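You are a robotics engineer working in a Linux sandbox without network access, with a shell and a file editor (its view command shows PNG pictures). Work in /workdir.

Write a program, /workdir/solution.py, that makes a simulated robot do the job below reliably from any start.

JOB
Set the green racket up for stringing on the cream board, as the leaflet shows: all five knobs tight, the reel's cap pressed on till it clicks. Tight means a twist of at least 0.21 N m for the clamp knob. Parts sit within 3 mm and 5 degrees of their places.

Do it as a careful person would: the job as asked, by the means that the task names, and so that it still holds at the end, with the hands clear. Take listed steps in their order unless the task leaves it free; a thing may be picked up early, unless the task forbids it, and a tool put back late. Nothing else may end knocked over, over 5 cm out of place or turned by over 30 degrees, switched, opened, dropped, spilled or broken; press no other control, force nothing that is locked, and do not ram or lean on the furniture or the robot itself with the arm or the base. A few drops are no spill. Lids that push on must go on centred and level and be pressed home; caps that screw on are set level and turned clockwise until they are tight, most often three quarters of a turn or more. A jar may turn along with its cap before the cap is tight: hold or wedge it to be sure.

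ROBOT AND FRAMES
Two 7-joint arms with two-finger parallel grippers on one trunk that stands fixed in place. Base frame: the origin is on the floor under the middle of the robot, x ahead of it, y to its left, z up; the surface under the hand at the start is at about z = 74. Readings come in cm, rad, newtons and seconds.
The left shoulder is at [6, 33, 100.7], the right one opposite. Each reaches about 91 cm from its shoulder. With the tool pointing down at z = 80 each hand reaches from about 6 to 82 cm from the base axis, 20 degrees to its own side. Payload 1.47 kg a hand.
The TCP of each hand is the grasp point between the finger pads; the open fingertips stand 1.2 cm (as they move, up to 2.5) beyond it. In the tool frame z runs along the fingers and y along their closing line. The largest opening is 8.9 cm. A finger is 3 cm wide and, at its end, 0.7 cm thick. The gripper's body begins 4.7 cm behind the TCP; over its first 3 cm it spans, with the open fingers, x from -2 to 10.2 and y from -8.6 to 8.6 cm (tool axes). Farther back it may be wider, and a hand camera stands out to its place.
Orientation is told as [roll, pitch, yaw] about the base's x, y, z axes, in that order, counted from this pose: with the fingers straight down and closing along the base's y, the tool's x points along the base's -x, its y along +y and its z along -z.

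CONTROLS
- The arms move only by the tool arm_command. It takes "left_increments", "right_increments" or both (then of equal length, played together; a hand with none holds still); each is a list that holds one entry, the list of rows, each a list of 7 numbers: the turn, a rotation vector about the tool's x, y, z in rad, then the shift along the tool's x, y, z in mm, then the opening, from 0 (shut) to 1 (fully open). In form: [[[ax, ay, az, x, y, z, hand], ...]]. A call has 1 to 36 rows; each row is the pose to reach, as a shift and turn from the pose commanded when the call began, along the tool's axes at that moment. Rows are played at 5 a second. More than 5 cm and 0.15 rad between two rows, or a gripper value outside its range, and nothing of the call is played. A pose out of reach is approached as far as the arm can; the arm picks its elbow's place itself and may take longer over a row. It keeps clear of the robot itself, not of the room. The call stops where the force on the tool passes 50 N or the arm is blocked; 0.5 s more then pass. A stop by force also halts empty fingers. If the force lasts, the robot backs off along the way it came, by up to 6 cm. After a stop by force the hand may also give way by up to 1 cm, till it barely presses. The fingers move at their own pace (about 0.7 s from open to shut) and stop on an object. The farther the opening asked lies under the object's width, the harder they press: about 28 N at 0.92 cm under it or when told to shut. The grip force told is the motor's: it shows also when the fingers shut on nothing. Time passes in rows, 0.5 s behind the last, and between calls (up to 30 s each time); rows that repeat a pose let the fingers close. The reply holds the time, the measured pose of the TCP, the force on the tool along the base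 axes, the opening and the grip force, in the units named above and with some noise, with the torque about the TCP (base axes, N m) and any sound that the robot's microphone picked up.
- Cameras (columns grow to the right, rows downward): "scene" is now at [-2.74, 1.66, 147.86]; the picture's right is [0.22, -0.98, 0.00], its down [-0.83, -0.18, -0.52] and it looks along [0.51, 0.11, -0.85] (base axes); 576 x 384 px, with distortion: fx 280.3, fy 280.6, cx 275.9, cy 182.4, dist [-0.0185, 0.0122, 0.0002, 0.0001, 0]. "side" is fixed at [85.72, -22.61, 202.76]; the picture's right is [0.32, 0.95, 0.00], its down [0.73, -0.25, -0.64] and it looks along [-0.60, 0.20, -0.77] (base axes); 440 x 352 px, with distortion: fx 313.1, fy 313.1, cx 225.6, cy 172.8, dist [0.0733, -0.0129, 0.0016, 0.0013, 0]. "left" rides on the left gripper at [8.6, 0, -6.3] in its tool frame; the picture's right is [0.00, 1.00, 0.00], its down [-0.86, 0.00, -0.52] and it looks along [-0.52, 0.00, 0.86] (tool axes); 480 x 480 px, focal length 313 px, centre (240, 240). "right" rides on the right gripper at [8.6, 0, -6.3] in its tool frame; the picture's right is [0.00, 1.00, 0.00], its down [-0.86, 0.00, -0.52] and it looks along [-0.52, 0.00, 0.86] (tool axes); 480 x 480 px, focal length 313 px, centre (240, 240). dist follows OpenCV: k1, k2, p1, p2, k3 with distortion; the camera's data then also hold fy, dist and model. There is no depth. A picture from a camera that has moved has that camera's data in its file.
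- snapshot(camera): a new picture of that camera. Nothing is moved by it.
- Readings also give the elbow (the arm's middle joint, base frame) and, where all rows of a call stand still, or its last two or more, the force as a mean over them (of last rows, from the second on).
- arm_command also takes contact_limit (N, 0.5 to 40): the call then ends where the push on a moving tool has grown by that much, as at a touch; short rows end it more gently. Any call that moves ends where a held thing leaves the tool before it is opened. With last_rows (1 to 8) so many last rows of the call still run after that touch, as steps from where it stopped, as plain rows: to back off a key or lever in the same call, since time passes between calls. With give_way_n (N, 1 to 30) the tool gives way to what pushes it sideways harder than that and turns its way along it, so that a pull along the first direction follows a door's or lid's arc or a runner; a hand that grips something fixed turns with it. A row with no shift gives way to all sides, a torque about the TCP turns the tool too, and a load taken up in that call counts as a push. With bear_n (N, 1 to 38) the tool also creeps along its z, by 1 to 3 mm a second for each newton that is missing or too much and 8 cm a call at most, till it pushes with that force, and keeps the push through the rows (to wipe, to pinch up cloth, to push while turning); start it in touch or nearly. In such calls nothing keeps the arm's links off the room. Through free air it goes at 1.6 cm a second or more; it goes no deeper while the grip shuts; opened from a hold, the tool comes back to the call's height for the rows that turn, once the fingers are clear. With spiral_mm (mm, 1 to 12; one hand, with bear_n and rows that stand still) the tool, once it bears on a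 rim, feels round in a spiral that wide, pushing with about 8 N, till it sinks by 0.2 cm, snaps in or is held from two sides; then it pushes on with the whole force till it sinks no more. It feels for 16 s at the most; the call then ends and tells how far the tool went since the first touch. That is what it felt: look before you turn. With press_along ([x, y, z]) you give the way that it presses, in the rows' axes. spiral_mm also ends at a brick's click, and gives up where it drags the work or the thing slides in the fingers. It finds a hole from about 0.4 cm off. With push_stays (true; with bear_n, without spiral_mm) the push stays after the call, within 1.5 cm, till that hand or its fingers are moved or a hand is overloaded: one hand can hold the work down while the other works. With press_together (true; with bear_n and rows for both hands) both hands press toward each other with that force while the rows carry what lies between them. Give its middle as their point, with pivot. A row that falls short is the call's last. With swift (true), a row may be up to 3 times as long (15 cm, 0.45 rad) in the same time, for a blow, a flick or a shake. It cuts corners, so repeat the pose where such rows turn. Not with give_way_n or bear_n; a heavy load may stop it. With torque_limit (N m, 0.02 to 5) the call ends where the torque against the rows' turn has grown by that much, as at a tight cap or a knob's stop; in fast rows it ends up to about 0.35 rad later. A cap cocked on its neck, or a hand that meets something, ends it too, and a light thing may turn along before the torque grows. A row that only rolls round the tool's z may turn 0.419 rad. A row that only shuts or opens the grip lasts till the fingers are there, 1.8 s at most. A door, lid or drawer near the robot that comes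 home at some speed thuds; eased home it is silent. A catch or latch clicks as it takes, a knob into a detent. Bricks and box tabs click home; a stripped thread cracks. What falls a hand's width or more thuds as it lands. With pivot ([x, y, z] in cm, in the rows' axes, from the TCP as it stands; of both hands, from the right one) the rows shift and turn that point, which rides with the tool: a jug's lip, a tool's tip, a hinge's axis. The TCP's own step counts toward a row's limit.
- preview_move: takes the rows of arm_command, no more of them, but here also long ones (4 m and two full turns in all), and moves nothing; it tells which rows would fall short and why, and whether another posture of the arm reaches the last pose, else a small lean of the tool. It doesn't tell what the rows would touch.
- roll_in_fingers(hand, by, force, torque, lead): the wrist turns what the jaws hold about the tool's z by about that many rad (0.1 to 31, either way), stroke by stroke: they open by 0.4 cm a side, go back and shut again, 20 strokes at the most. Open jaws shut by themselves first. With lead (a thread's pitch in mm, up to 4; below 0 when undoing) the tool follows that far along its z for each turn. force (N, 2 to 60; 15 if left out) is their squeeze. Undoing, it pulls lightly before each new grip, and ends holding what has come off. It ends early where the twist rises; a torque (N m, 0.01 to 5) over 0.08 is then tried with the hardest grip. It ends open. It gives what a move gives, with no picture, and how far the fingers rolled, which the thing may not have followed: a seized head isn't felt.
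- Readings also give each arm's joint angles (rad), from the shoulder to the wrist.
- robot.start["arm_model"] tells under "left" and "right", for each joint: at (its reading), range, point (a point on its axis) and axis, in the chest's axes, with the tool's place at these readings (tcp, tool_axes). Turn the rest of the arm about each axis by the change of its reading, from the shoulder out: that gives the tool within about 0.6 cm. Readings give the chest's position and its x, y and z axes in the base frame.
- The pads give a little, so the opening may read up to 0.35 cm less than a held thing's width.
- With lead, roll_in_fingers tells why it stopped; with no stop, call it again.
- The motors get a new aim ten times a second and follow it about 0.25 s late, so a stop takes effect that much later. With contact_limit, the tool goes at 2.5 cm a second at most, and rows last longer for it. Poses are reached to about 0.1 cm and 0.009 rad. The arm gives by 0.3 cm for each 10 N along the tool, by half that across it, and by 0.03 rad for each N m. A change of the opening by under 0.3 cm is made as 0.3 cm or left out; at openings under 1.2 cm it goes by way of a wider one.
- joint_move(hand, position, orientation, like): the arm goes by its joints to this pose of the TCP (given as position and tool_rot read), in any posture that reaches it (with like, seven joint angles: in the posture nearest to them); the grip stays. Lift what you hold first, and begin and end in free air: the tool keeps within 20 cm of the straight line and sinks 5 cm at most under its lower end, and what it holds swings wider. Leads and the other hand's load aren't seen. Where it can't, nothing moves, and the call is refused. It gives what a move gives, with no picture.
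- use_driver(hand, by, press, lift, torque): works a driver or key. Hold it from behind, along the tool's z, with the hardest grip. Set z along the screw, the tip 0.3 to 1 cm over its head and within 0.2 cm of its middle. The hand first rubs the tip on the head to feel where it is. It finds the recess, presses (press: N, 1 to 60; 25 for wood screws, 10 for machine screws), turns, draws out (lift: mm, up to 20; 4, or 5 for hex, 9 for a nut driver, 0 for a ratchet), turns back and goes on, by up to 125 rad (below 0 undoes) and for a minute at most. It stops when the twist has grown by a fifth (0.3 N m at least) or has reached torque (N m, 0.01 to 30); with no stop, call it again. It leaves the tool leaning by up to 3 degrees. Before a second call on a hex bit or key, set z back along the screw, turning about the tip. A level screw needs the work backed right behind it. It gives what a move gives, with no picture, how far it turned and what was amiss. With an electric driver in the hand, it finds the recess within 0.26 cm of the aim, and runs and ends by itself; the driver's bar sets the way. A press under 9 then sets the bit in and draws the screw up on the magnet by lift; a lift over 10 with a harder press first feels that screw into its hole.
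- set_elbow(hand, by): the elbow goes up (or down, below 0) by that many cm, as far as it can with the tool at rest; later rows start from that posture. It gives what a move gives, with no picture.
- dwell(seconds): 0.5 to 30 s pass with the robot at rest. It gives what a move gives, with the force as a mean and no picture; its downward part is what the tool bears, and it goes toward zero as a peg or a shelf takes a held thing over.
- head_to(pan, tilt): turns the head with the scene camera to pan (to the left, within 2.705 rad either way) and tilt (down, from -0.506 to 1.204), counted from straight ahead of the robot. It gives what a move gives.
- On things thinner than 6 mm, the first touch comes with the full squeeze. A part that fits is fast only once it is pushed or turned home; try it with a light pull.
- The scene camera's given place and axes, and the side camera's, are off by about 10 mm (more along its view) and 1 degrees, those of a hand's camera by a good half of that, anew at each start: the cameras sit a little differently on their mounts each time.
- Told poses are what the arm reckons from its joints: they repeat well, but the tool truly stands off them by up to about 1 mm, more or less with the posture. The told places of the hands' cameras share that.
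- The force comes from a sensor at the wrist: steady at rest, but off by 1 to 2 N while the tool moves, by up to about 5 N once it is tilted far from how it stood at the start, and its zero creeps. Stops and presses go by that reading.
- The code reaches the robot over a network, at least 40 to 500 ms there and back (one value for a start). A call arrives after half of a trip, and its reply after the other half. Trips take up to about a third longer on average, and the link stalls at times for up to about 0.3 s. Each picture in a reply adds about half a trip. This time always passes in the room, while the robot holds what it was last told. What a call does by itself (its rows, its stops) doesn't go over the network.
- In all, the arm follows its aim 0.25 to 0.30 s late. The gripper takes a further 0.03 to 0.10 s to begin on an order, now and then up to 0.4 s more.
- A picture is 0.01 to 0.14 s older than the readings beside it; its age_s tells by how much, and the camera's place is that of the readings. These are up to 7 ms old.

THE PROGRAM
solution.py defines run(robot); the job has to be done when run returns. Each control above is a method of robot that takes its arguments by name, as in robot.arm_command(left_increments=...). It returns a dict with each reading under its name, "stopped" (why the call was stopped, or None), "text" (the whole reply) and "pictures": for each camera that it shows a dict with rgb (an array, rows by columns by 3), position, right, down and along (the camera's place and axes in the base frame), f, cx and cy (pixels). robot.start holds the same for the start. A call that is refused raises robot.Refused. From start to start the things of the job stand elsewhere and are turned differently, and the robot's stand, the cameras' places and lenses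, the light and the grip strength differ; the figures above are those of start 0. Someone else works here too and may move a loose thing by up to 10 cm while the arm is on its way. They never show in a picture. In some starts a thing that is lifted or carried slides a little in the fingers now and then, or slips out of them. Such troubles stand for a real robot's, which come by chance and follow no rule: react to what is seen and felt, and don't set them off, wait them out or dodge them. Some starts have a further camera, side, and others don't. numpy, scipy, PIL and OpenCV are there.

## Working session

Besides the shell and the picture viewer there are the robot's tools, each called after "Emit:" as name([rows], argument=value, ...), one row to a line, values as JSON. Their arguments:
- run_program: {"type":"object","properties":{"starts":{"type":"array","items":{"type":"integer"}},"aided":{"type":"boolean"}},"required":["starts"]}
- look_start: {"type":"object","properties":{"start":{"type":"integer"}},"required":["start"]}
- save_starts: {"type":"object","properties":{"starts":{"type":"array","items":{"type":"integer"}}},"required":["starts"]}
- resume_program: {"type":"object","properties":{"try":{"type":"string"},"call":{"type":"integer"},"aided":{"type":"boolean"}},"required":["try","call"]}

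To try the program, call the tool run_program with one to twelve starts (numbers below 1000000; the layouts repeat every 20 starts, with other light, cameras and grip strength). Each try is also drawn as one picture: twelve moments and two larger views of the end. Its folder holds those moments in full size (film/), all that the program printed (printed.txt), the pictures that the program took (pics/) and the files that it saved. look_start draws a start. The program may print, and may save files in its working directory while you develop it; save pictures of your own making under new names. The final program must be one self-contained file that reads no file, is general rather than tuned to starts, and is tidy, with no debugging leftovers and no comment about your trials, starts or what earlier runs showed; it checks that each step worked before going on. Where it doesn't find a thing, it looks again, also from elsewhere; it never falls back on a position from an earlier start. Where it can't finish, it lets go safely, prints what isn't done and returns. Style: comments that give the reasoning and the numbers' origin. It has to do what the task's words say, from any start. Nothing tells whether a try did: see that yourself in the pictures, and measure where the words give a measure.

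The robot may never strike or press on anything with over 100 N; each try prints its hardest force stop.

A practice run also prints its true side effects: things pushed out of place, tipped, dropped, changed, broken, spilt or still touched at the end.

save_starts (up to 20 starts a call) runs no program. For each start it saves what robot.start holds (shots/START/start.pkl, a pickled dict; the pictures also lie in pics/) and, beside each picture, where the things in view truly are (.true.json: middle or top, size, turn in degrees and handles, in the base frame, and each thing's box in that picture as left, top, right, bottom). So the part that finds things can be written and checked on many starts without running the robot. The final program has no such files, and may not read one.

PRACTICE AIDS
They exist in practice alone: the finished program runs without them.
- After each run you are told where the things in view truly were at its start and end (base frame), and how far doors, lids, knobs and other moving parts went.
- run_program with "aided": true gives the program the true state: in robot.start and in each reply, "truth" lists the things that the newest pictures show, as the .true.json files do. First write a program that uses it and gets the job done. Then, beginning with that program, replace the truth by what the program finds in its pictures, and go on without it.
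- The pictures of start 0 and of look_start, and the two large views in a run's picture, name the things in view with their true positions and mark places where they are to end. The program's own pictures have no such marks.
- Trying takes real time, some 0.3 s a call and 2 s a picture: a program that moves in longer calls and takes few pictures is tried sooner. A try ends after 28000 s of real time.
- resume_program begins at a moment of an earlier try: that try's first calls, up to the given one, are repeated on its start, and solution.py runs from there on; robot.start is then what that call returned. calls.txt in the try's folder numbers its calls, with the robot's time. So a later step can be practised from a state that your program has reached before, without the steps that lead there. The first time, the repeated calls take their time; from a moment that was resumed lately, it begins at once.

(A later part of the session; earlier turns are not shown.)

Emit:
run_program(starts=[204,207,208,211,213,214], aided=true)

```text
start 204: the program ran to its end; ended at 2350 s after 1354 calls; force stops 0; side effects: none; picture: runs/022_start204/film.png
truly, at the start (base frame, cm): stringing board middle [35.3, 23.1, 78.3], turned -89.0 degrees; part-strung racket middle [56.0, 2.9, 77.1], turned -90.0 degrees; frame post middle [38.0, -8.1, 77.1], turned -86.0 degrees; clamp pad middle [26.5, -8.9, 75.3], turned -86.0 degrees; frame post middle [31.4, -31.9, 76.3], turned -26.0 degrees; clamp pad middle [26.9, -14.7, 75.3], turned -86.0 degrees; frame post middle [39.6, -31.7, 76.3], turned -17.0 degrees; clamp pad middle [26.0, -22.2, 75.3], turned 144.0 degrees; frame post middle [39.3, -25.5, 77.1], turned -86.0 degrees; clamp pad middle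 [25.0, -28.7, 75.3], turned -42.0 degrees; shaft saddle middle [28.6, 67.1, 76.2], turned -47.0 degrees; shaft bar middle [52.5, 63.0, 75.4], turned -90.0 degrees; string reel middle [32.2, 56.6, 75.5], turned 15.0 degrees; brake ring middle [36.2, 72.8, 74.4], turned -117.0 degrees; clamp knob middle [32.3, -8.5, 75.7], turned 94.0 degrees; clamp knob middle [32.7, -14.3, 75.7], turned 94.0 degrees
truly, at the end (base frame, cm): stringing board middle [35.3, 23.0, 78.3], turned -89.0 degrees; part-strung racket middle [35.5, 33.3, 80.6], turned -90.0 degrees; frame post middle [45.8, 18.8, 78.4], turned -67.0 degrees; clamp pad middle [29.3, -5.5, 75.3], turned 104.0 degrees; frame post middle [24.9, 18.5, 78.4], turned 141.0 degrees; clamp pad middle [45.7, 18.7, 81.2], turned -79.0 degrees; frame post middle [25.1, 4.9, 78.4], turned -155.0 degrees; clamp pad middle [45.9, 5.2, 81.2], turned -78.0 degrees; frame post middle [45.9, 5.2, 78.4], turned 50.0 degrees; clamp pad middle [25.1, -28.7, 75.3], turned -42.0 degrees; shaft saddle middle [35.0, 44.1, 78.3], turned 91.0 degrees; shaft bar middle [34.9, 44.0, 81.7], turned 91.0 degrees; string reel middle [42.3, 34.2, 77.6], turned -89.0 degrees; brake ring middle [42.3, 34.1, 79.5], turned -97.0 degrees; clamp knob middle [37.2, -7.7, 75.7], turned -77.0 degrees; clamp knob middle [37.2, 44.1, 83.4], turned -9.0 degrees
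Trying again, since a post was dropped on purpose.
Trying again, since the left arm was held up on its way.
Trying again, since a saddle was dropped on purpose.
Trying again, since a racket was dropped on purpose.
Trying again, since the racket was not found.
A view was left out: the right arm was held up on its way
Trying again, since a bar was dropped on purpose.
Trying again, since a pad was dropped on purpose.
Trying again, since a knob was dropped on purpose.
Trying again, since a reel was not where it had been seen.
Trying again, since a reel was dropped on purpose.
Trying again, since a ring was dropped on purpose.
Trying again, since a cap was dropped on purpose.
The racket is set up for stringing.
clock 2350.2

start 207: the program ran to its end; ended at 2565 s after 1232 calls; force stops 0; side effects: none; picture: runs/022_start207/film.png
truly, at the start (base frame, cm): stringing board middle [35.8, 29.3, 78.3], turned -91.0 degrees; part-strung racket middle [54.3, 7.5, 77.1], turned -90.0 degrees; frame post middle [37.5, -5.0, 77.1], turned -94.0 degrees; clamp pad middle [24.8, -1.4, 75.3], turned -37.0 degrees; frame post middle [37.1, -10.7, 77.1], turned -94.0 degrees; clamp pad middle [30.3, -31.0, 74.5], turned -51.0 degrees; frame post middle [36.8, -16.5, 77.1], turned -94.0 degrees; clamp pad middle [26.0, -10.8, 75.3], turned 163.0 degrees; frame post middle [37.3, -23.5, 77.1], turned 161.0 degrees; clamp pad middle [24.8, -21.5, 75.3], turned -94.0 degrees; shaft saddle middle [35.6, 78.3, 76.2], turned 12.0 degrees; shaft bar middle [52.5, 68.0, 75.4], turned -90.0 degrees; string reel middle [44.0, 60.4, 76.3], turned -168.0 degrees; brake ring middle [55.3, 73.5, 75.2], turned -133.0 degrees; clamp knob middle [31.7, -4.6, 75.7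], turned 86.0 degrees; clamp knob middle [31.4, -10.3, 75.7], turned 86.0 degrees
truly, at the end (base frame, cm): stringing board middle [35.8, 29.3, 78.3], turned -91.0 degrees; part-strung racket middle [40.1, 32.3, 81.2], turned -89.0 degrees; frame post middle [25.2, 11.4, 78.4], turned 111.0 degrees; clamp pad middle [24.8, -1.4, 75.3], turned -37.0 degrees; frame post middle [46.1, 24.7, 78.4], turned 142.0 degrees; clamp pad middle [30.3, -31.0, 74.5], turned -51.0 degrees; frame post middle [45.9, 11.1, 78.4], turned 56.0 degrees; clamp pad middle [26.0, -10.8, 75.3], turned 163.0 degrees; frame post middle [25.3, 25.0, 78.4], turned 83.0 degrees; clamp pad middle [24.8, -21.5, 75.3], turned -94.0 degrees; shaft saddle middle [36.1, 50.3, 78.3], turned 89.0 degrees; shaft bar middle [52.5, 68.0, 75.4], turned -90.0 degrees; string reel middle [44.0, 60.4, 76.3], turned -168.0 degrees; brake ring middle [55.3, 73.5, 75.2], turned -133.0 degrees; clamp knob middle [31.7, -4.6, 75.7], turned 86.0 degrees; clamp knob middle [31.4, -10.3, 75.7], turned 86.0 degrees
A view was left out: joint_move was refused: it found no way there; nothing moved
Trying again, since a post was dropped on purpose.
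Trying again, since the left arm was held up on its way.
Trying again, since the left arm was held up on its way.
Trying again, since a saddle was dropped on purpose.
Trying again, since a racket was dropped on purpose.
Trying again, since a racket was not where it had been seen.
Trying again, since the racket was not found.
Trying again, since a racket was not where it had been seen.
GAVE UP racket a racket was not where it had been seen
Stopped, since a racket was not where it had been seen. Not done: 1 x racket, 1 x bar, 2 x pad, 2 x knob, 1 x reel, 1 x ring, 1 x cap
clock 2565.3

start 208: the program ran to its end; ended at 1410 s after 784 calls; force stops 0; side effects: none; picture: runs/022_start208/film.png
truly, at the start (base frame, cm): stringing board middle [46.5, 28.0, 78.3], turned -90.0 degrees; part-strung racket middle [66.0, 7.9, 77.1], turned -90.0 degrees; frame post middle [48.3, -4.1, 77.1], turned -90.0 degrees; clamp pad middle [36.8, -29.9, 74.5], turned 12.0 degrees; frame post middle [50.6, -10.1, 77.1], turned -134.0 degrees; clamp pad middle [34.1, -4.9, 75.3], turned 92.0 degrees; frame post middle [48.3, -15.7, 77.1], turned -90.0 degrees; clamp pad middle [59.7, -29.2, 74.5], turned -107.0 degrees; frame post middle [48.3, -21.5, 77.1], turned -90.0 degrees; clamp pad middle [36.7, -21.5, 75.3], turned -90.0 degrees; shaft saddle middle [62.5, 77.5, 77.0], turned 48.0 degrees; shaft bar middle [61.8, 67.8, 75.4], turned -88.0 degrees; string reel middle [42.5, 61.5, 75.5], turned -113.0 degrees; brake ring middle [63.0, 46.3, 74.4], turned -72.0 degrees; clamp knob middle [43.0, -2.1, 75.7], turned -153.0 degrees; clamp knob middle [42.5, -9.9, 75.7], turned 90.0 degrees
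truly, at the end (base frame, cm): stringing board middle [46.5, 28.0, 78.3], turned -90.0 degrees; part-strung racket middle [46.5, 37.9, 80.1], turned -90.0 degrees; frame post middle [57.0, 23.6, 78.4], turned -4.0 degrees; clamp pad middle [36.8, -29.9, 74.5], turned 12.0 degrees; frame post middle [56.9, 9.9, 78.4], turned 90.0 degrees; clamp pad middle [56.9, 23.6, 81.2], turned -101.0 degrees; frame post middle [36.1, 23.5, 78.4], turned 129.0 degrees; clamp pad middle [59.7, -29.2, 74.5], turned -107.0 degrees; frame post middle [36.1, 10.0, 78.4], turned 51.0 degrees; clamp pad middle [56.9, 10.0, 81.2], turned 60.0 degrees; shaft saddle middle [46.5, 49.0, 78.3], turned 90.0 degrees; shaft bar middle [46.5, 49.0, 81.1], turned 90.0 degrees; string reel middle [53.7, 39.1, 77.6], turned -143.0 degrees; brake ring middle [53.7, 39.0, 79.5], turned 113.0 degrees; clamp knob middle [56.9, 23.6, 83.3], turned -156.0 degrees; clamp knob middle [48.7, 49.0, 83.4], turned 9.0 degrees
Trying again, since a post was dropped on purpose.
Trying again, since a saddle was dropped on purpose.
Trying again, since a racket was dropped on purpose.
Trying again, since a bar was dropped on purpose.
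Trying again, since a pad was dropped on purpose.
Trying again, since a knob was dropped on purpose.
Trying again, since a reel was dropped on purpose.
Trying again, since a ring was dropped on purpose.
Trying again, since a cap was dropped on purpose.
The racket is set up for stringing.
clock 1409.9

start 211: the program ran to its end; ended at 1556 s after 746 calls; force stops 0; side effects: none; picture: runs/022_start211/film.png
truly, at the start (base frame, cm): stringing board middle [61.1, 13.6, 78.3], turned -90.0 degrees; part-strung racket middle [81.0, -7.1, 77.1], turned -90.0 degrees; frame post middle [63.6, -18.1, 77.1], turned -90.0 degrees; clamp pad middle [52.0, -18.0, 75.3], turned -90.0 degrees; frame post middle [68.0, -25.5, 76.8], turned -95.0 degrees; clamp pad middle [52.0, -23.8, 75.3], turned -90.0 degrees; frame post middle [63.5, -29.7, 77.1], turned -90.0 degrees; clamp pad middle [52.9, -50.8, 74.5], turned 60.0 degrees; frame post middle [64.5, -41.8, 76.3], turned -81.0 degrees; clamp pad middle [51.2, -30.1, 75.3], turned -167.0 degrees; shaft saddle middle [57.5, 60.2, 76.2], turned -81.0 degrees; shaft bar middle [77.5, 53.0, 75.4], turned -90.0 degrees; string reel middle [57.4, 46.2, 75.5], turned -13.0 degrees; brake ring middle [61.4, 53.1, 74.4], turned -155.0 degrees; clamp knob middle [57.8, -18.0, 75.7], turned 90.0 degrees; clamp knob middle [57.8, -23.8, 75.7], turned 90.0 degrees
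truly, at the end (base frame, cm): stringing board middle [58.0, 20.2, 78.3], turned -82.0 degrees; part-strung racket middle [67.8, 20.2, 85.8], turned -88.0 degrees; frame post middle [68.9, 17.3, 78.4], turned -66.0 degrees; clamp pad middle [52.0, -18.0, 75.3], turned -90.0 degrees; frame post middle [50.4, 0.8, 78.4], turned -42.0 degrees; clamp pad middle [52.0, -23.8, 75.3], turned -90.0 degrees; frame post middle [48.4, 14.3, 78.4], turned 129.0 degrees; clamp pad middle [52.9, -50.8, 74.5], turned 60.0 degrees; frame post middle [70.9, 3.8, 78.4], turned 107.0 degrees; clamp pad middle [51.2, -30.1, 75.3], turned -167.0 degrees; shaft saddle middle [55.0, 40.9, 78.3], turned 98.0 degrees; shaft bar middle [76.7, 56.9, 75.4], turned -100.0 degrees; string reel middle [51.0, 47.4, 75.5], turned -16.0 degrees; brake ring middle [55.9, 63.0, 74.4], turned 140.0 degrees; clamp knob middle [57.8, -18.0, 75.7], turned 90.0 degrees; clamp knob middle [57.8, -23.8, 75.7], turned 90.0 degrees
Trying again, since a post was dropped on purpose.
Trying again, since a post has shifted too far in the fingers.
Trying again, since a saddle was dropped on purpose.
Trying again, since a ring was dropped on purpose.
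Trying again, since a racket was dropped on purpose.
Trying again, since the grip on a racket was 0.0 wide.
Trying again, since the left arm was held up on its way.
Trying again, since the racket was not found.
GAVE UP racket the racket was not found
Stopped, since the racket was not found. Not done: 1 x racket, 1 x bar, 2 x pad, 2 x knob, 1 x reel, 1 x ring, 1 x cap
clock 1555.4

start 213: the program ran to its end; ended at 2281 s after 946 calls; force stops 0; side effects: none; picture: runs/022_start213/film.png
truly, at the start (base frame, cm): stringing board middle [40.7, 17.6, 78.3], turned -90.0 degrees; part-strung racket middle [61.0, -2.1, 77.1], turned -90.0 degrees; frame post middle [43.3, -14.1, 77.1], turned -90.0 degrees; clamp pad middle [31.7, -14.1, 75.3], turned -90.0 degrees; frame post middle [43.3, -19.9, 77.1], turned -90.0 degrees; clamp pad middle [31.7, -19.9, 75.3], turned -90.0 degrees; frame post middle [43.3, -25.7, 77.1], turned -90.0 degrees; clamp pad middle [46.2, -38.5, 74.5], turned -29.0 degrees; frame post middle [43.3, -31.5, 77.1], turned -90.0 degrees; clamp pad middle [35.4, -45.1, 74.5], turned -147.0 degrees; shaft saddle middle [54.5, 64.7, 77.0], turned -96.0 degrees; shaft bar middle [54.3, 57.7, 75.4], turned -96.0 degrees; string reel middle [36.9, 54.7, 75.5], turned -128.0 degrees; brake ring middle [54.7, 47.9, 75.2], turned 20.0 degrees; clamp knob middle [37.5, -14.1, 75.7], turned 90.0 degrees; clamp knob middle [37.5, -19.9, 75.7], turned 90.0 degrees
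truly, at the end (base frame, cm): stringing board middle [40.7, 17.6, 78.3], turned -90.0 degrees; part-strung racket middle [52.3, 11.1, 80.6], turned -91.0 degrees; frame post middle [51.0, 13.1, 78.4], turned -73.0 degrees; clamp pad middle [31.7, -14.1, 75.3], turned -90.0 degrees; frame post middle [30.3, 13.2, 78.4], turned -165.0 degrees; clamp pad middle [31.7, -19.9, 75.3], turned -90.0 degrees; frame post middle [30.3, -0.4, 78.4], turned 152.0 degrees; clamp pad middle [46.2, -38.5, 74.5], turned -29.0 degrees; frame post middle [51.1, -0.5, 78.4], turned -173.0 degrees; clamp pad middle [35.4, -45.1, 74.5], turned -147.0 degrees; shaft saddle middle [40.8, 38.5, 78.3], turned -90.0 degrees; shaft bar middle [54.3, 57.7, 75.4], turned -96.0 degrees; string reel middle [36.9, 54.7, 75.5], turned -128.0 degrees; brake ring middle [54.7, 47.9, 75.2], turned 20.0 degrees; clamp knob middle [37.5, -14.1, 75.7], turned 90.0 degrees; clamp knob middle [37.5, -19.9, 75.7], turned 90.0 degrees
Trying again, since a post was dropped on purpose.
Trying again, since a saddle was dropped on purpose.
Trying again, since a racket was dropped on purpose.
Trying again, since the racket was not found.
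Trying again, since the racket was not found.
Trying again, since the racket was not found.
GAVE UP racket the racket was not found
Stopped, since the racket was not found. Not done: 1 x racket, 1 x bar, 2 x pad, 2 x knob, 1 x reel, 1 x ring, 1 x cap
clock 2280.9

start 214: the program ran to its end; ended at 955 s after 418 calls; force stops 0; side effects: none; picture: runs/022_start214/film.png
truly, at the start (base frame, cm): stringing board middle [59.0, 13.3, 78.3], turned -89.0 degrees; part-strung racket middle [81.0, -7.1, 77.1], turned -90.0 degrees; frame post middle [63.3, -19.1, 77.1], turned -90.0 degrees; clamp pad middle [50.4, -16.6, 75.3], turned -104.0 degrees; frame post middle [63.3, -24.9, 77.1], turned -90.0 degrees; clamp pad middle [67.2, -47.8, 74.5], turned 61.0 degrees; frame post middle [63.3, -30.7, 77.1], turned -90.0 degrees; clamp pad middle [48.9, -22.6, 75.3], turned -110.0 degrees; frame post middle [67.7, -39.4, 76.7], turned -168.0 degrees; clamp pad middle [54.2, -47.0, 74.5], turned 91.0 degrees; shaft saddle middle [76.8, 64.3, 76.9], turned 157.0 degrees; shaft bar middle [77.5, 53.0, 75.4], turned -90.0 degrees; string reel middle [66.3, 48.7, 76.2], turned -70.0 degrees; brake ring middle [78.2, 30.1, 74.4], turned -36.0 degrees; clamp knob middle [57.5, -19.1, 75.7], turned 90.0 degrees; clamp knob middle [57.5, -24.9, 75.7], turned 90.0 degrees
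truly, at the end (base frame, cm): stringing board middle [59.0, 13.3, 78.3], turned -89.0 degrees; part-strung racket middle [77.5, -1.8, 75.3], turned -84.0 degrees; frame post middle [69.5, 9.1, 78.4], turned -157.0 degrees; clamp pad middle [50.4, -16.6, 75.3], turned -104.0 degrees; frame post middle [48.7, 8.7, 78.4], turned -178.0 degrees; clamp pad middle [67.2, -47.8, 74.5], turned 61.0 degrees; frame post middle [69.8, -4.5, 78.4], turned 151.0 degrees; clamp pad middle [48.9, -22.6, 75.3], turned -110.0 degrees; frame post middle [49.0, -5.0, 78.4], turned -36.0 degrees; clamp pad middle [54.2, -47.0, 74.5], turned 91.0 degrees; shaft saddle middle [58.7, 34.4, 78.3], turned 91.0 degrees; shaft bar middle [77.5, 53.0, 75.4], turned -90.0 degrees; string reel middle [61.7, 47.5, 75.5], turned -68.0 degrees; brake ring middle [78.2, 30.1, 74.4], turned -36.0 degrees; clamp knob middle [57.5, -19.1, 75.7], turned 90.0 degrees; clamp knob middle [57.5, -24.9, 75.7], turned 90.0 degrees
Trying again, since a post was dropped on purpose.
Trying again, since a post was not where it had been seen.
Trying again, since a saddle was dropped on purpose.
Trying again, since a racket was dropped on purpose.
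Trying again, since no way was found to take the racket.
Trying again, since no way was found to take the racket.
Trying again, since no way was found to take the racket.
GAVE UP racket no way was found to take the racket
Stopped, since no way was found to take the racket. Not done: 1 x racket, 1 x bar, 2 x pad, 2 x knob, 1 x reel, 1 x ring, 1 x cap
clock 954.9
```

```bash
cd /workdir; for s in 204 207 211 213 214 208; do echo "=== $s"; awk '/DROP racket/{f=1} f{print} /== bar|GAVE/{if(f)exit}' runs/022_start$s/log.txt | cut -c1-190 | grep -v "racket None" | head -40; done
```

```text
=== 204
621/104 DROP racket [42.11  1.74 86.98]
623/104    empty [  6.52 -10.19  10.85] F[0.3 0.  0. ] T[ 0.    0.03 -0.01] w2.19/0.3  
625/104 PRINT Trying again, since a racket was dropped on purpose.
1332/386 PRINT Trying again, since the racket was not found.
1467/453 racket (array([44.59, -0.64, 77.15]), array([ 0.02, -0.  ,  0.03]), np.float64(0.5))
1499/459    landmarks sup0.70 [35.38 11.77 76.12] 0.0086
1499/459    landmarks sup0.70 [35.38 11.77 76.12] 0.0086
1499/459    landmarks sup0.70 [35.38 11.77 76.12] 0.0086
1499/459    landmarks sup0.70 [35.38 11.77 76.12] 0.0086
1499/459 follow [35.38 11.77 76.12] 0.0086
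1499/459 plan  right racket[44.6 -0.6 77.2]t1m1.00 cost1.4 tilt0.26/0.24 open2.5 sweep0.0 tip [ 0.14 24.   -0.76] goal [35.42 11.78 80.12]
1516/460    confirm v 200 sup0.75 d(tool) [-0.    0.14 -0.03] rot [0. 0. 0.]
1519/460    empty [ 8.16 11.03  3.17] F[-0.6 -0.2 -0.1] T[ 0.   -0.1   0.01] w2.48/0.1  
1524/460    feel False short -0.02 [  8.9  -12.45   2.56] F[-0.7  0.  -1.1] T[-0.07 -0.1  -0.01] w0.68/21.1  
1525/460  taken [  8.88 -12.49  10.13] F[-0.6 -0.5 -1.2] T[ 0.   -0.1   0.01] w0.68/20.9  
1526/460    weighed [  8.88 -12.51  10.06] F[-0.5 -0.3 -1.3] T[-0.03 -0.08  0.01] w0.68/20.9   grip y [-0.3  23.57  1.67]
1530/460    load v 201 sup0.54 SLID [0.33 0.15 3.04] [-0.   -0.13  0.01]
1532/460    load v 202 sup0.59
1538/460    feel False short -0.04 [ 0.03 -0.06  5.32] F[-0.8 -0.3 -0.9] T[-0.02 -0.11  0.02] w0.68/20.3  
1544/460    feel False short 0.07 [0.15 0.08 3.78] F[1.  0.1 0.9] T[ 0.22 -0.05  0.11] w0.68/20.3  
1549/460 PRINT A view was left out: the right arm was held up on its way
1563/460 misfit [[-0.04, 0.22, 0.04], [-0.09, 0.22, 0.06], [-0.04, 0.29, -0.13], [-0.09, 0.29, -0.12], [0.04, 0.25, -0.08]]
1563/460 == bar [ 0.   32.25] 0
=== 207
620/111 DROP racket [38.55 13.74 86.77]
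623/111    empty [ 3.03 -4.36 10.58] F[ 0.2  0.6 -0.6] T[-0.09  0.03  0.  ] w2.19/0.1  
624/111 PRINT Trying again, since a racket was dropped on purpose.
995/262 racket (array([36.22, 23.04, 79.72]), array([ 0.09,  0.49, -0.03]), np.float64(0.53))
1029/269    landmarks sup0.64 [35.63 18.1  76.16] -0.0135
1029/270    landmarks sup0.64 [35.63 18.1  76.15] -0.0135
1029/270    landmarks sup0.64 [35.63 18.1  76.15] -0.0135
1029/270    landmarks sup0.64 [35.63 18.1  76.15] -0.0135
1029/270 follow [35.63 18.1  76.16] -0.0135
1029/270 plan  left racket[36.2 23.  79.7]t29m1.00 cost0.8 tilt0.32/0.24 open2.5 sweep0.0 tip [ 0.14 21.   -0.76] goal [35.63 18.13 80.12]
1046/270    confirm v 128 sup0.19 d(tool) [-0.02  0.27 -0.05] rot [-0.    0.    0.01]
1046/270 PRINT Trying again, since a racket was not where it had been seen.
1756/531 PRINT Trying again, since the racket was not found.
2080/662 racket (array([37.  , 20.1 , 80.95]), array([ 0.07,  0.38, -0.03]), np.float64(0.53))
2110/667    landmarks sup0.57 [35.63 18.14 76.12] -0.0147
2110/667    landmarks sup0.57 [35.63 18.14 76.12] -0.0147
2110/667    landmarks sup0.57 [35.63 18.14 76.12] -0.0147
2110/668    landmarks sup0.57 [35.63 18.14 76.12] -0.0148
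2110/668 follow [35.63 18.14 76.12] -0.0147
2110/668 plan  right racket[37.  20.1 80.9]t22m1.00 cost1.5 tilt0.59/0.53 open2.5 sweep0.0 tip [ 0.12 21.5  -0.67] goal [35.64 18.14 80.12]
2121/668    confirm v 275 sup0.26 d(tool) [ 0.   -0.01  0.  ] rot [-0. -0. -0.]
2121/668 PRINT Trying again, since a racket was not where it had been seen.
2503/825 racket (array([38.62, 17.67, 84.46]), array([0.04, 0.54, 0.09]), np.float64(0.53))
2541/833    landmarks sup0.59 [35.62 18.14 76.12] -0.0147
2541/833    landmarks sup0.59 [35.62 18.14 76.12] -0.0147
2541/833    landmarks sup0.59 [35.62 18.14 76.12] -0.0147
2541/834    landmarks sup0.59 [35.62 18.14 76.12] -0.0147
2541/834 follow [35.62 18.14 76.12] -0.0147
2541/834 plan  right racket[38.6 17.7 84.5]t31m1.00 cost1.8 tilt0.66/0.53 open2.5 sweep0.0 tip [ 0.12 20.12 -0.67] goal [35.63 18.14 80.12]
2555/834    confirm v 334 sup0.08 d(tool) [-0.02  0.03  0.01] rot [-0. -0. -0.]
2555/834 PRINT GAVE UP racket a racket was not where it had been seen
=== 211
888/205 DROP racket [67.51 -7.41 86.91]
891/205    empty [ 6.21 -9.75 10.76] F[ 0.2 -0.3  0.9] T[0.01 0.07 0.01] w2.2/0.0  
892/205 PRINT Trying again, since a racket was dropped on purpose.
916/217 racket (array([68.62, -8.37, 81.85]), array([-0.05, -0.03, -0.08]), np.float64(0.56))
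951/223    landmarks sup0.66 [61.23  2.27 76.13] 0.008
951/223    landmarks sup0.66 [61.23  2.27 76.13] 0.008
951/223    landmarks sup0.66 [61.23  2.27 76.13] 0.008
951/224    landmarks sup0.66 [61.23  2.27 76.13] 0.008
951/224 follow [61.23  2.27 76.13] 0.008
951/224 plan  left racket[68.6 -8.4 81.9]t4m1.00 cost0.1 tilt0.06/0.00 open2.5 sweep0.0 tip [ 0.   21.12 -0.78] goal [61.23  2.3  80.15]
967/224    confirm v 104 sup0.76 d(tool) [-0.07 -0.07  0.  ] rot [-0.    0.    0.01]
972/224    empty [ 9.58 10.43  6.33] F[-0.3  0.5  0.1] T[-0.08 -0.06 -0.02] w2.48/0.1  
974/224 PRINT Trying again, since the grip on a racket was 0.0 wide.
1001/239 racket (array([68.61, -8.3 , 81.79]), array([-0.08, -0.04, -0.1 ]), np.float64(0.59))
1044/246    landmarks sup0.66 [61.22  2.28 76.13] 0.0079
1044/246    landmarks sup0.66 [61.22  2.28 76.13] 0.0079
1044/246    landmarks sup0.66 [61.22  2.28 76.13] 0.0079
1044/247    landmarks sup0.66 [61.22  2.28 76.13] 0.0079
1044/247 follow [61.22  2.28 76.13] 0.0079
1044/247 plan  left racket[68.6 -8.3 81.8]t5m1.00 cost0.6 tilt0.09/0.00 open2.5 sweep0.0 tip [ 0.   22.5  -0.78] goal [61.27  2.31 80.15]
1061/247    confirm v 115 sup0.90 d(tool) [-0.04 -0.02  0.  ] rot [ 0. -0. -0.]
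1067/247    empty [ 9.75 11.9   5.7 ] F[ 0.2  0.3 -0.1] T[-0.06  0.01 -0.02] w2.48/0.1  
1072/247    feel False short 0.04 [  7.3  -10.47   7.26] F[ 0.6  2.6 -2. ] T[ 0.11 -0.03 -0.23] w0.73/27.6  
1074/247  taken [  7.18 -10.59  14.98] F[  1.1 -10.3  -5.5] T[-0.36  0.   -0.05] w0.73/28.2  
1075/247    weighed [  7.2 -10.6  14.9] F[  1.8 -10.7  -5.7] T[-0.4  -0.06 -0.1 ] w0.73/27.8   grip y [ 0.   22.52  1.74]
1077/247 STOP arm_command stopped in row 6 (left hand): the held thing left the tool; the commanded pose is now the measured one
1077/247 PRINT Trying again, since the left arm was held up on its way.
1414/360 PRINT Trying again, since the racket was not found.
1550/411 PRINT GAVE UP racket the racket was not found
=== 213
591/103 DROP racket [50.91 -8.29 86.7 ]
594/103    empty [ 10.15 -14.67  10.59] F[0.1 0.2 0.1] T[-0.05  0.03  0.01] w2.2/0.0  
595/103 PRINT Trying again, since a racket was dropped on purpose.
1306/351 PRINT Trying again, since the racket was not found.
1630/464 PRINT Trying again, since the racket was not found.
1944/580 PRINT Trying again, since the racket was not found.
2263/688 PRINT GAVE UP racket the racket was not found
=== 214
812/99 DROP racket [ 75.9  -21.09  86.7 ]
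815/99    empty [ 16.07 -23.51  10.58] F[0.  0.3 0.1] T[-0.02  0.01 -0.04] w2.2/0.0  
817/99 PRINT Trying again, since a racket was dropped on purpose.
845/112 racket (array([ 80.03, -22.8 ,  74.76]), array([0.02, 0.02, 0.12]), np.float64(0.61))
845/112 PRINT Trying again, since no way was found to take the racket.
875/126 racket (array([ 79.97, -22.79,  74.82]), array([0.03, 0.03, 0.12]), np.float64(0.63))
875/126 PRINT Trying again, since no way was found to take the racket.
906/139 racket (array([ 79.96, -22.81,  74.81]), array([0.03, 0.03, 0.12]), np.float64(0.63))
906/139 PRINT Trying again, since no way was found to take the racket.
935/150 racket (array([ 79.97, -22.78,  74.76]), array([0.03, 0.02, 0.12]), np.float64(0.64))
935/151 PRINT GAVE UP racket no way was found to take the racket
=== 208
526/81 DROP racket [59.01 -2.58 86.59]
528/81    empty [ 12.46 -19.37  10.48] F[-0.3 -0.2  0.1] T[ 0.01 -0.05  0.  ] w2.21/0.0  
530/81 PRINT Trying again, since a racket was dropped on purpose.
555/98 racket (array([61.  , -3.55, 76.48]), array([-0.  ,  0.13, -0.04]), np.float64(0.69))
598/105    landmarks sup0.70 [46.55 16.76 76.12] 0.001
598/105    landmarks sup0.69 [46.55 16.76 76.12] 0.001
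598/105    landmarks sup0.69 [46.55 16.76 76.12] 0.001
598/106    landmarks sup0.69 [46.55 16.76 76.12] 0.001
598/106 follow [46.55 16.76 76.12] 0.001
598/106 plan  left racket[61.  -3.5 76.5]t7m1.00 cost1.7 tilt0.13/0.00 open1.6 sweep0.0 tip [ 0.   22.5  -0.78] goal [46.51 16.74 80.12]
617/106    confirm v 65 sup0.93 d(tool) [-0.04 -0.12  0.  ] rot [-0. -0. -0.]
622/106    empty [15.81  2.18  1.94] F[-0.7 -0.2  0. ] T[ 0.04 -0.13  0.  ] w1.63/0.1  
627/106    feel False short 0.11 [ 14.54 -20.24   2.  ] F[-0.6  0.  -1.1] T[-0.05 -0.1   0.01] w0.72/28.1  
628/106  taken [ 14.56 -20.18  10.85] F[-0.4 -0.3 -1.7] T[ 0.   -0.06  0.01] w0.72/27.7  
629/106    weighed [ 14.59 -20.2   10.86] F[-0.6  0.  -1. ] T[-0.06 -0.09  0.01] w0.72/28.1   grip y [-0.   22.48  1.71]
634/106    load v 66 sup0.85
637/106    load v 67 sup0.85
644/106    feel False short -0.04 [-0.08 -0.02  5.4 ] F[-0.7  0.1 -0.9] T[-0.07 -0.11 -0.01] w0.72/28.3  
651/106    feel True short 0.33 [0.02 0.01 3.97] F[-0.5 -0.1 -0.5] T[ 0.03 -0.11 -0.02] w0.72/27.7 stopped in row 11 (left hand
671/106 misfit [[0.06, -0.03, -0.01], [0.09, -0.03, -0.01], [0.06, -0.06, 0.0], [0.09, -0.06, 0.0], [0.02, -0.05, -0.0]]
671/106 == bar [ 0.   32.25] 0
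```

View /workdir/runs/022_start213/film.png

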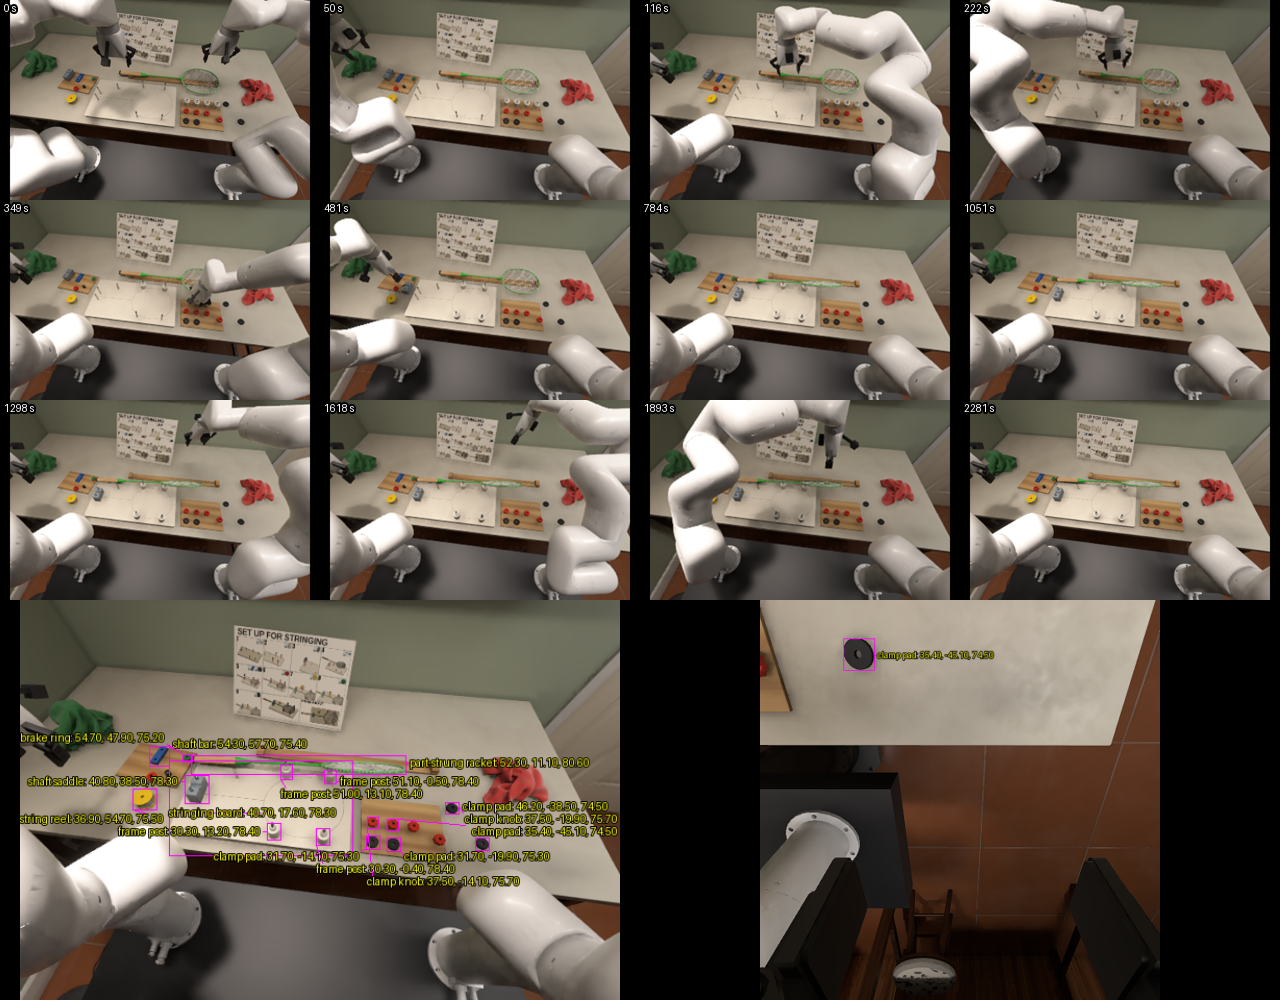

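```bash
cd /workdir; grep -h "PRINT Trying" runs/01[0-9]_*/log.txt runs/020*/log.txt 2>/dev/null | sed 's/^[^ ]* PRINT Trying again, since //' | sort | uniq -c | sort -rn | head -40; echo; ls -d runs/01[0-9]_* runs/020* | wc -l; echo; grep -l "left the tool" runs/*/log.txt | wc -l; for f in runs/01[4-9]_*/log.txt runs/020*/log.txt; do awk -v f=$f '/plan /{p=$4; if($3=="screw")p=""} /left the tool|SLID/{split(p,a,"["); print f, a[1], ($0~/SLID/?"SLID":"OUT")}' $f; done | awk '{print $2,$3}' | sort | uniq -c
```

```text
     11 the grip on a pad was 2.9 wide.
      9 the left arm was held up on its way.
      9 the grip on a pad was 2.8 wide.
      8 the right arm was held up on its way.
      7 a reel was not found.
      6 a saddle was not found.
      6 a knob was not found.
      5 a knob was not where it had been seen.
      4 a ring was not found.
      3 a ring did not go over its stud.
      3 a post was not where it had been seen.
      2 a post slipped out of the fingers.
      2 a pad was not where it had been seen.
      2 a pad has shifted too far in the fingers.
      1 the grip on a pad was 0.0 wide.
      1 no way was found to take a ring.
      1 joint_move was refused: it found no way there; nothing moved.
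      1 a saddle slipped out of the fingers.
      1 a reel was not where it had been seen.
      1 a reel has turned in the fingers.
      1 a reel did not go over its stud.
      1 a post has shifted too far in the fingers.
      1 a place is out of the right arm's reach.
      1 a pad did not go over its stud.
      1 a knob was not seen on its stud.
      1 a knob was not felt on its stud.
      1 a knob slipped out of the fingers.
      1 a knob did not go over its stud.
      1 a bar was not where it had been seen.
      1 850/68 PRINT Trying again with a bar: the left arm was held up on its way
      1 507/98 PRINT Trying again with a post: no clear way was found for the left arm
      1 462/87 PRINT Trying again with a post: no clear way was found for the left arm
      1 419/78 PRINT Trying again with a post: no clear way was found for the left arm
      1 375/70 PRINT Trying again with a post: no clear way was found for the left arm
      1 329/60 PRINT Trying again with a post: no clear way was found for the left arm
      1 294/59 PRINT Trying again with a post: joint_move was refused: it found no way there; nothing moved
      1 166/46 PRINT Trying again with a post: joint_move was refused: it found no way there; nothing moved

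52

9
      1 bar OUT
      1 bar SLID
      1 cap SLID
      1 knob OUT
     19 knob SLID
     42 pad SLID
      4 post OUT
     15 post SLID
      4 racket SLID
      9 reel SLID
      5 ring SLID
      1 saddle OUT
      6 saddle SLID
```

```bash
cd /workdir; awk '/misfit/{f=1} f{print}' runs/022_start204/log.txt | cut -c1-170 | grep -v "survey\|landmarks" | head -40
```

```text
1563/460 misfit [[-0.04, 0.22, 0.04], [-0.09, 0.22, 0.06], [-0.04, 0.29, -0.13], [-0.09, 0.29, -0.12], [0.04, 0.25, -0.08]]
1563/460 == bar [ 0.   32.25] 0
1563/460 plan  left bar[52.5 63.1 75.3]t0m0.88 cost0.2 tilt0.00/0.00 open4.4 sweep0.3 tip [0.   0.   0.35] goal [35.1  44.01 80.52]
1570/460    confirm v 205 sup0.92 d(tool) [ 0.03  0.01 -0.  ] rot [-0.  0. -0.]
1577/460    feel False short -0.02 [17.66 51.05  0.14] F[-0.2  0.  -0.6] T[-0.01 -0.04 -0.01] w2.6/20.5  
1578/460  taken [17.58 51.04  9.47] F[-0.1 -0.2 -0.5] T[ 0.01 -0.02 -0.01] w2.6/20.9  
1580/460 DROP bar [46.09 56.   85.49]
1583/460 PRINT Trying again, since a bar was dropped on purpose.
1602/464 == bar [ 0.   32.25] 1
1617/465 plan  left bar[45.8 50.5 75. ]t21m0.90 cost2.9 tilt0.37/0.00 open8.5 sweep0.3 tip [-0.    0.9   0.35] goal [35.1  44.01 80.52]
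1627/465    confirm v 214 sup0.68 d(tool) [ 0.05  0.03 -0.02] rot [0. 0. 0.]
1634/465    feel False short 0.02 [10.85 38.75 -0.16] F[-0.1  0.  -0.9] T[ 0.02 -0.03 -0.02] w7.21/20.6  
1636/465  taken [10.8  38.64  9.93] F[-0.4 -0.1 -0.9] T[ 0.04 -0.07 -0.03] w7.21/21.0  
1641/465    load v 215 sup0.90
1641/465    spot_studs v 215 sup0.73 d(tool) [ 0.01  0.1  -0.  ] rot [-0. -0. -0.]
1644/465    feel False short 0.0 [ 0.08 32.26  7.  ] F[ 0.1  0.1 -0.8] T[-0.02  0.    0.  ] w7.21/21.3  
1651/465    feel True short 0.58 [ 0.07 32.26  4.38] F[-0.4 -0.3  0.2] T[ 0.02 -0.02  0.  ] w7.21/20.5 stopped in row 13 (left h
1654/465    fit_on v 216 sup0.88 d(tool) [-0.05  0.05  0.06] rot [ 0.  0. -0.]
1654/465 == pad [10.4   6.82] 0
1654/466 plan  left pad[26.6 -8.9 75.3]t0m0.79 cost0.0 tilt0.00/0.00 open5.0 sweep5.5 tip [0.  0.  0.2] goal [45.73 18.78 80.72]
1666/466    confirm v 217 sup0.75 d(tool) [ 0.16 -0.13  0.  ] rot [ 0. -0. -0.]
1673/466    feel False short 0.02 [ -9.35 -20.82   0.25] F[-0.3 -0.1 -0.3] T[ 0.01 -0.05 -0.01] w3.16/20.6  
1675/466  taken [ -9.32 -20.78   9.44] F[ 0.  -0.1 -0.4] T[ 0.01 -0.02 -0.02] w3.16/21.0  
1676/466 HEARD thud arm_command
1676/466 DROP pad [30.48 -3.26 85.5 ]
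1678/466 PRINT Trying again, since a pad was dropped on purpose.
1702/469 == pad [10.4   6.82] 1
1702/470 plan  right pad[ 26.8 -14.8  75.3]t0m0.72 cost0.0 tilt0.00/0.00 open5.0 sweep5.5 tip [0.  0.  0.2] goal [45.73 18.78 80.72]
1715/470    confirm v 223 sup0.82 d(tool) [ 0.04  0.05 -0.  ] rot [ 0. -0.  0.]
1722/470    feel False short -0.03 [ -8.74 -26.66   0.17] F[-0.1 -0.3 -0.5] T[0.03 0.   0.02] w3.16/20.6  
1723/470  taken [ -8.7  -26.62   9.43] F[ 0.  -0.5 -0.5] T[0.06 0.01 0.02] w3.16/21.2  
1727/470    load v 224 sup0.90
1727/470    spot_studs v 224 sup0.72 d(tool) [ 0.1  -0.01  0.  ] rot [-0.  0.  0.]
1730/470    feel False short 0.04 [10.47  6.85  7.04] F[-0.2 -0.5 -0.1] T[ 0.07 -0.02  0.03] w3.16/20.9  
1732/470    feel True short 2.32 [10.38  6.8   6.32] F[-0.1 -0.4 -0.3] T[0.04 0.01 0.03] w3.16/21.2 stopped in row 6 (right hand
1735/470 STOP arm_command stopped in row 3 (right hand): it sank and bears again, or is held from two sides; the commanded pose is now the measured one
1735/470    bear 8.0 {'spiral_mm': 3.0} [10.31  6.75  5.36] F[-0.2  0.7  0.1] T[0.06 0.01 0.02] w3.37/21.0 stopped in row 3 (right hand): it sank and bears again, or is h
1737/470    feel True short 1.35 [10.3   6.75  5.35] F[0.1 0.3 0. ] T[0.06 0.02 0.02] w3.37/21.0 stopped in row 3 (right hand): 
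1740/470 STOP arm_command stopped in row 3 (right hand): it sank and bears again, or is held from two sides; the commanded pose is now the measured one
1740/470    bear 8.0 {'spiral_mm': 1.5} [10.33  6.72  4.5 ] F[0.2 0.2 0.1] T[0.05 0.06 0.02] w3.37/20.8 stopped in row 3 (right hand): it sank and bears again, or is held
```

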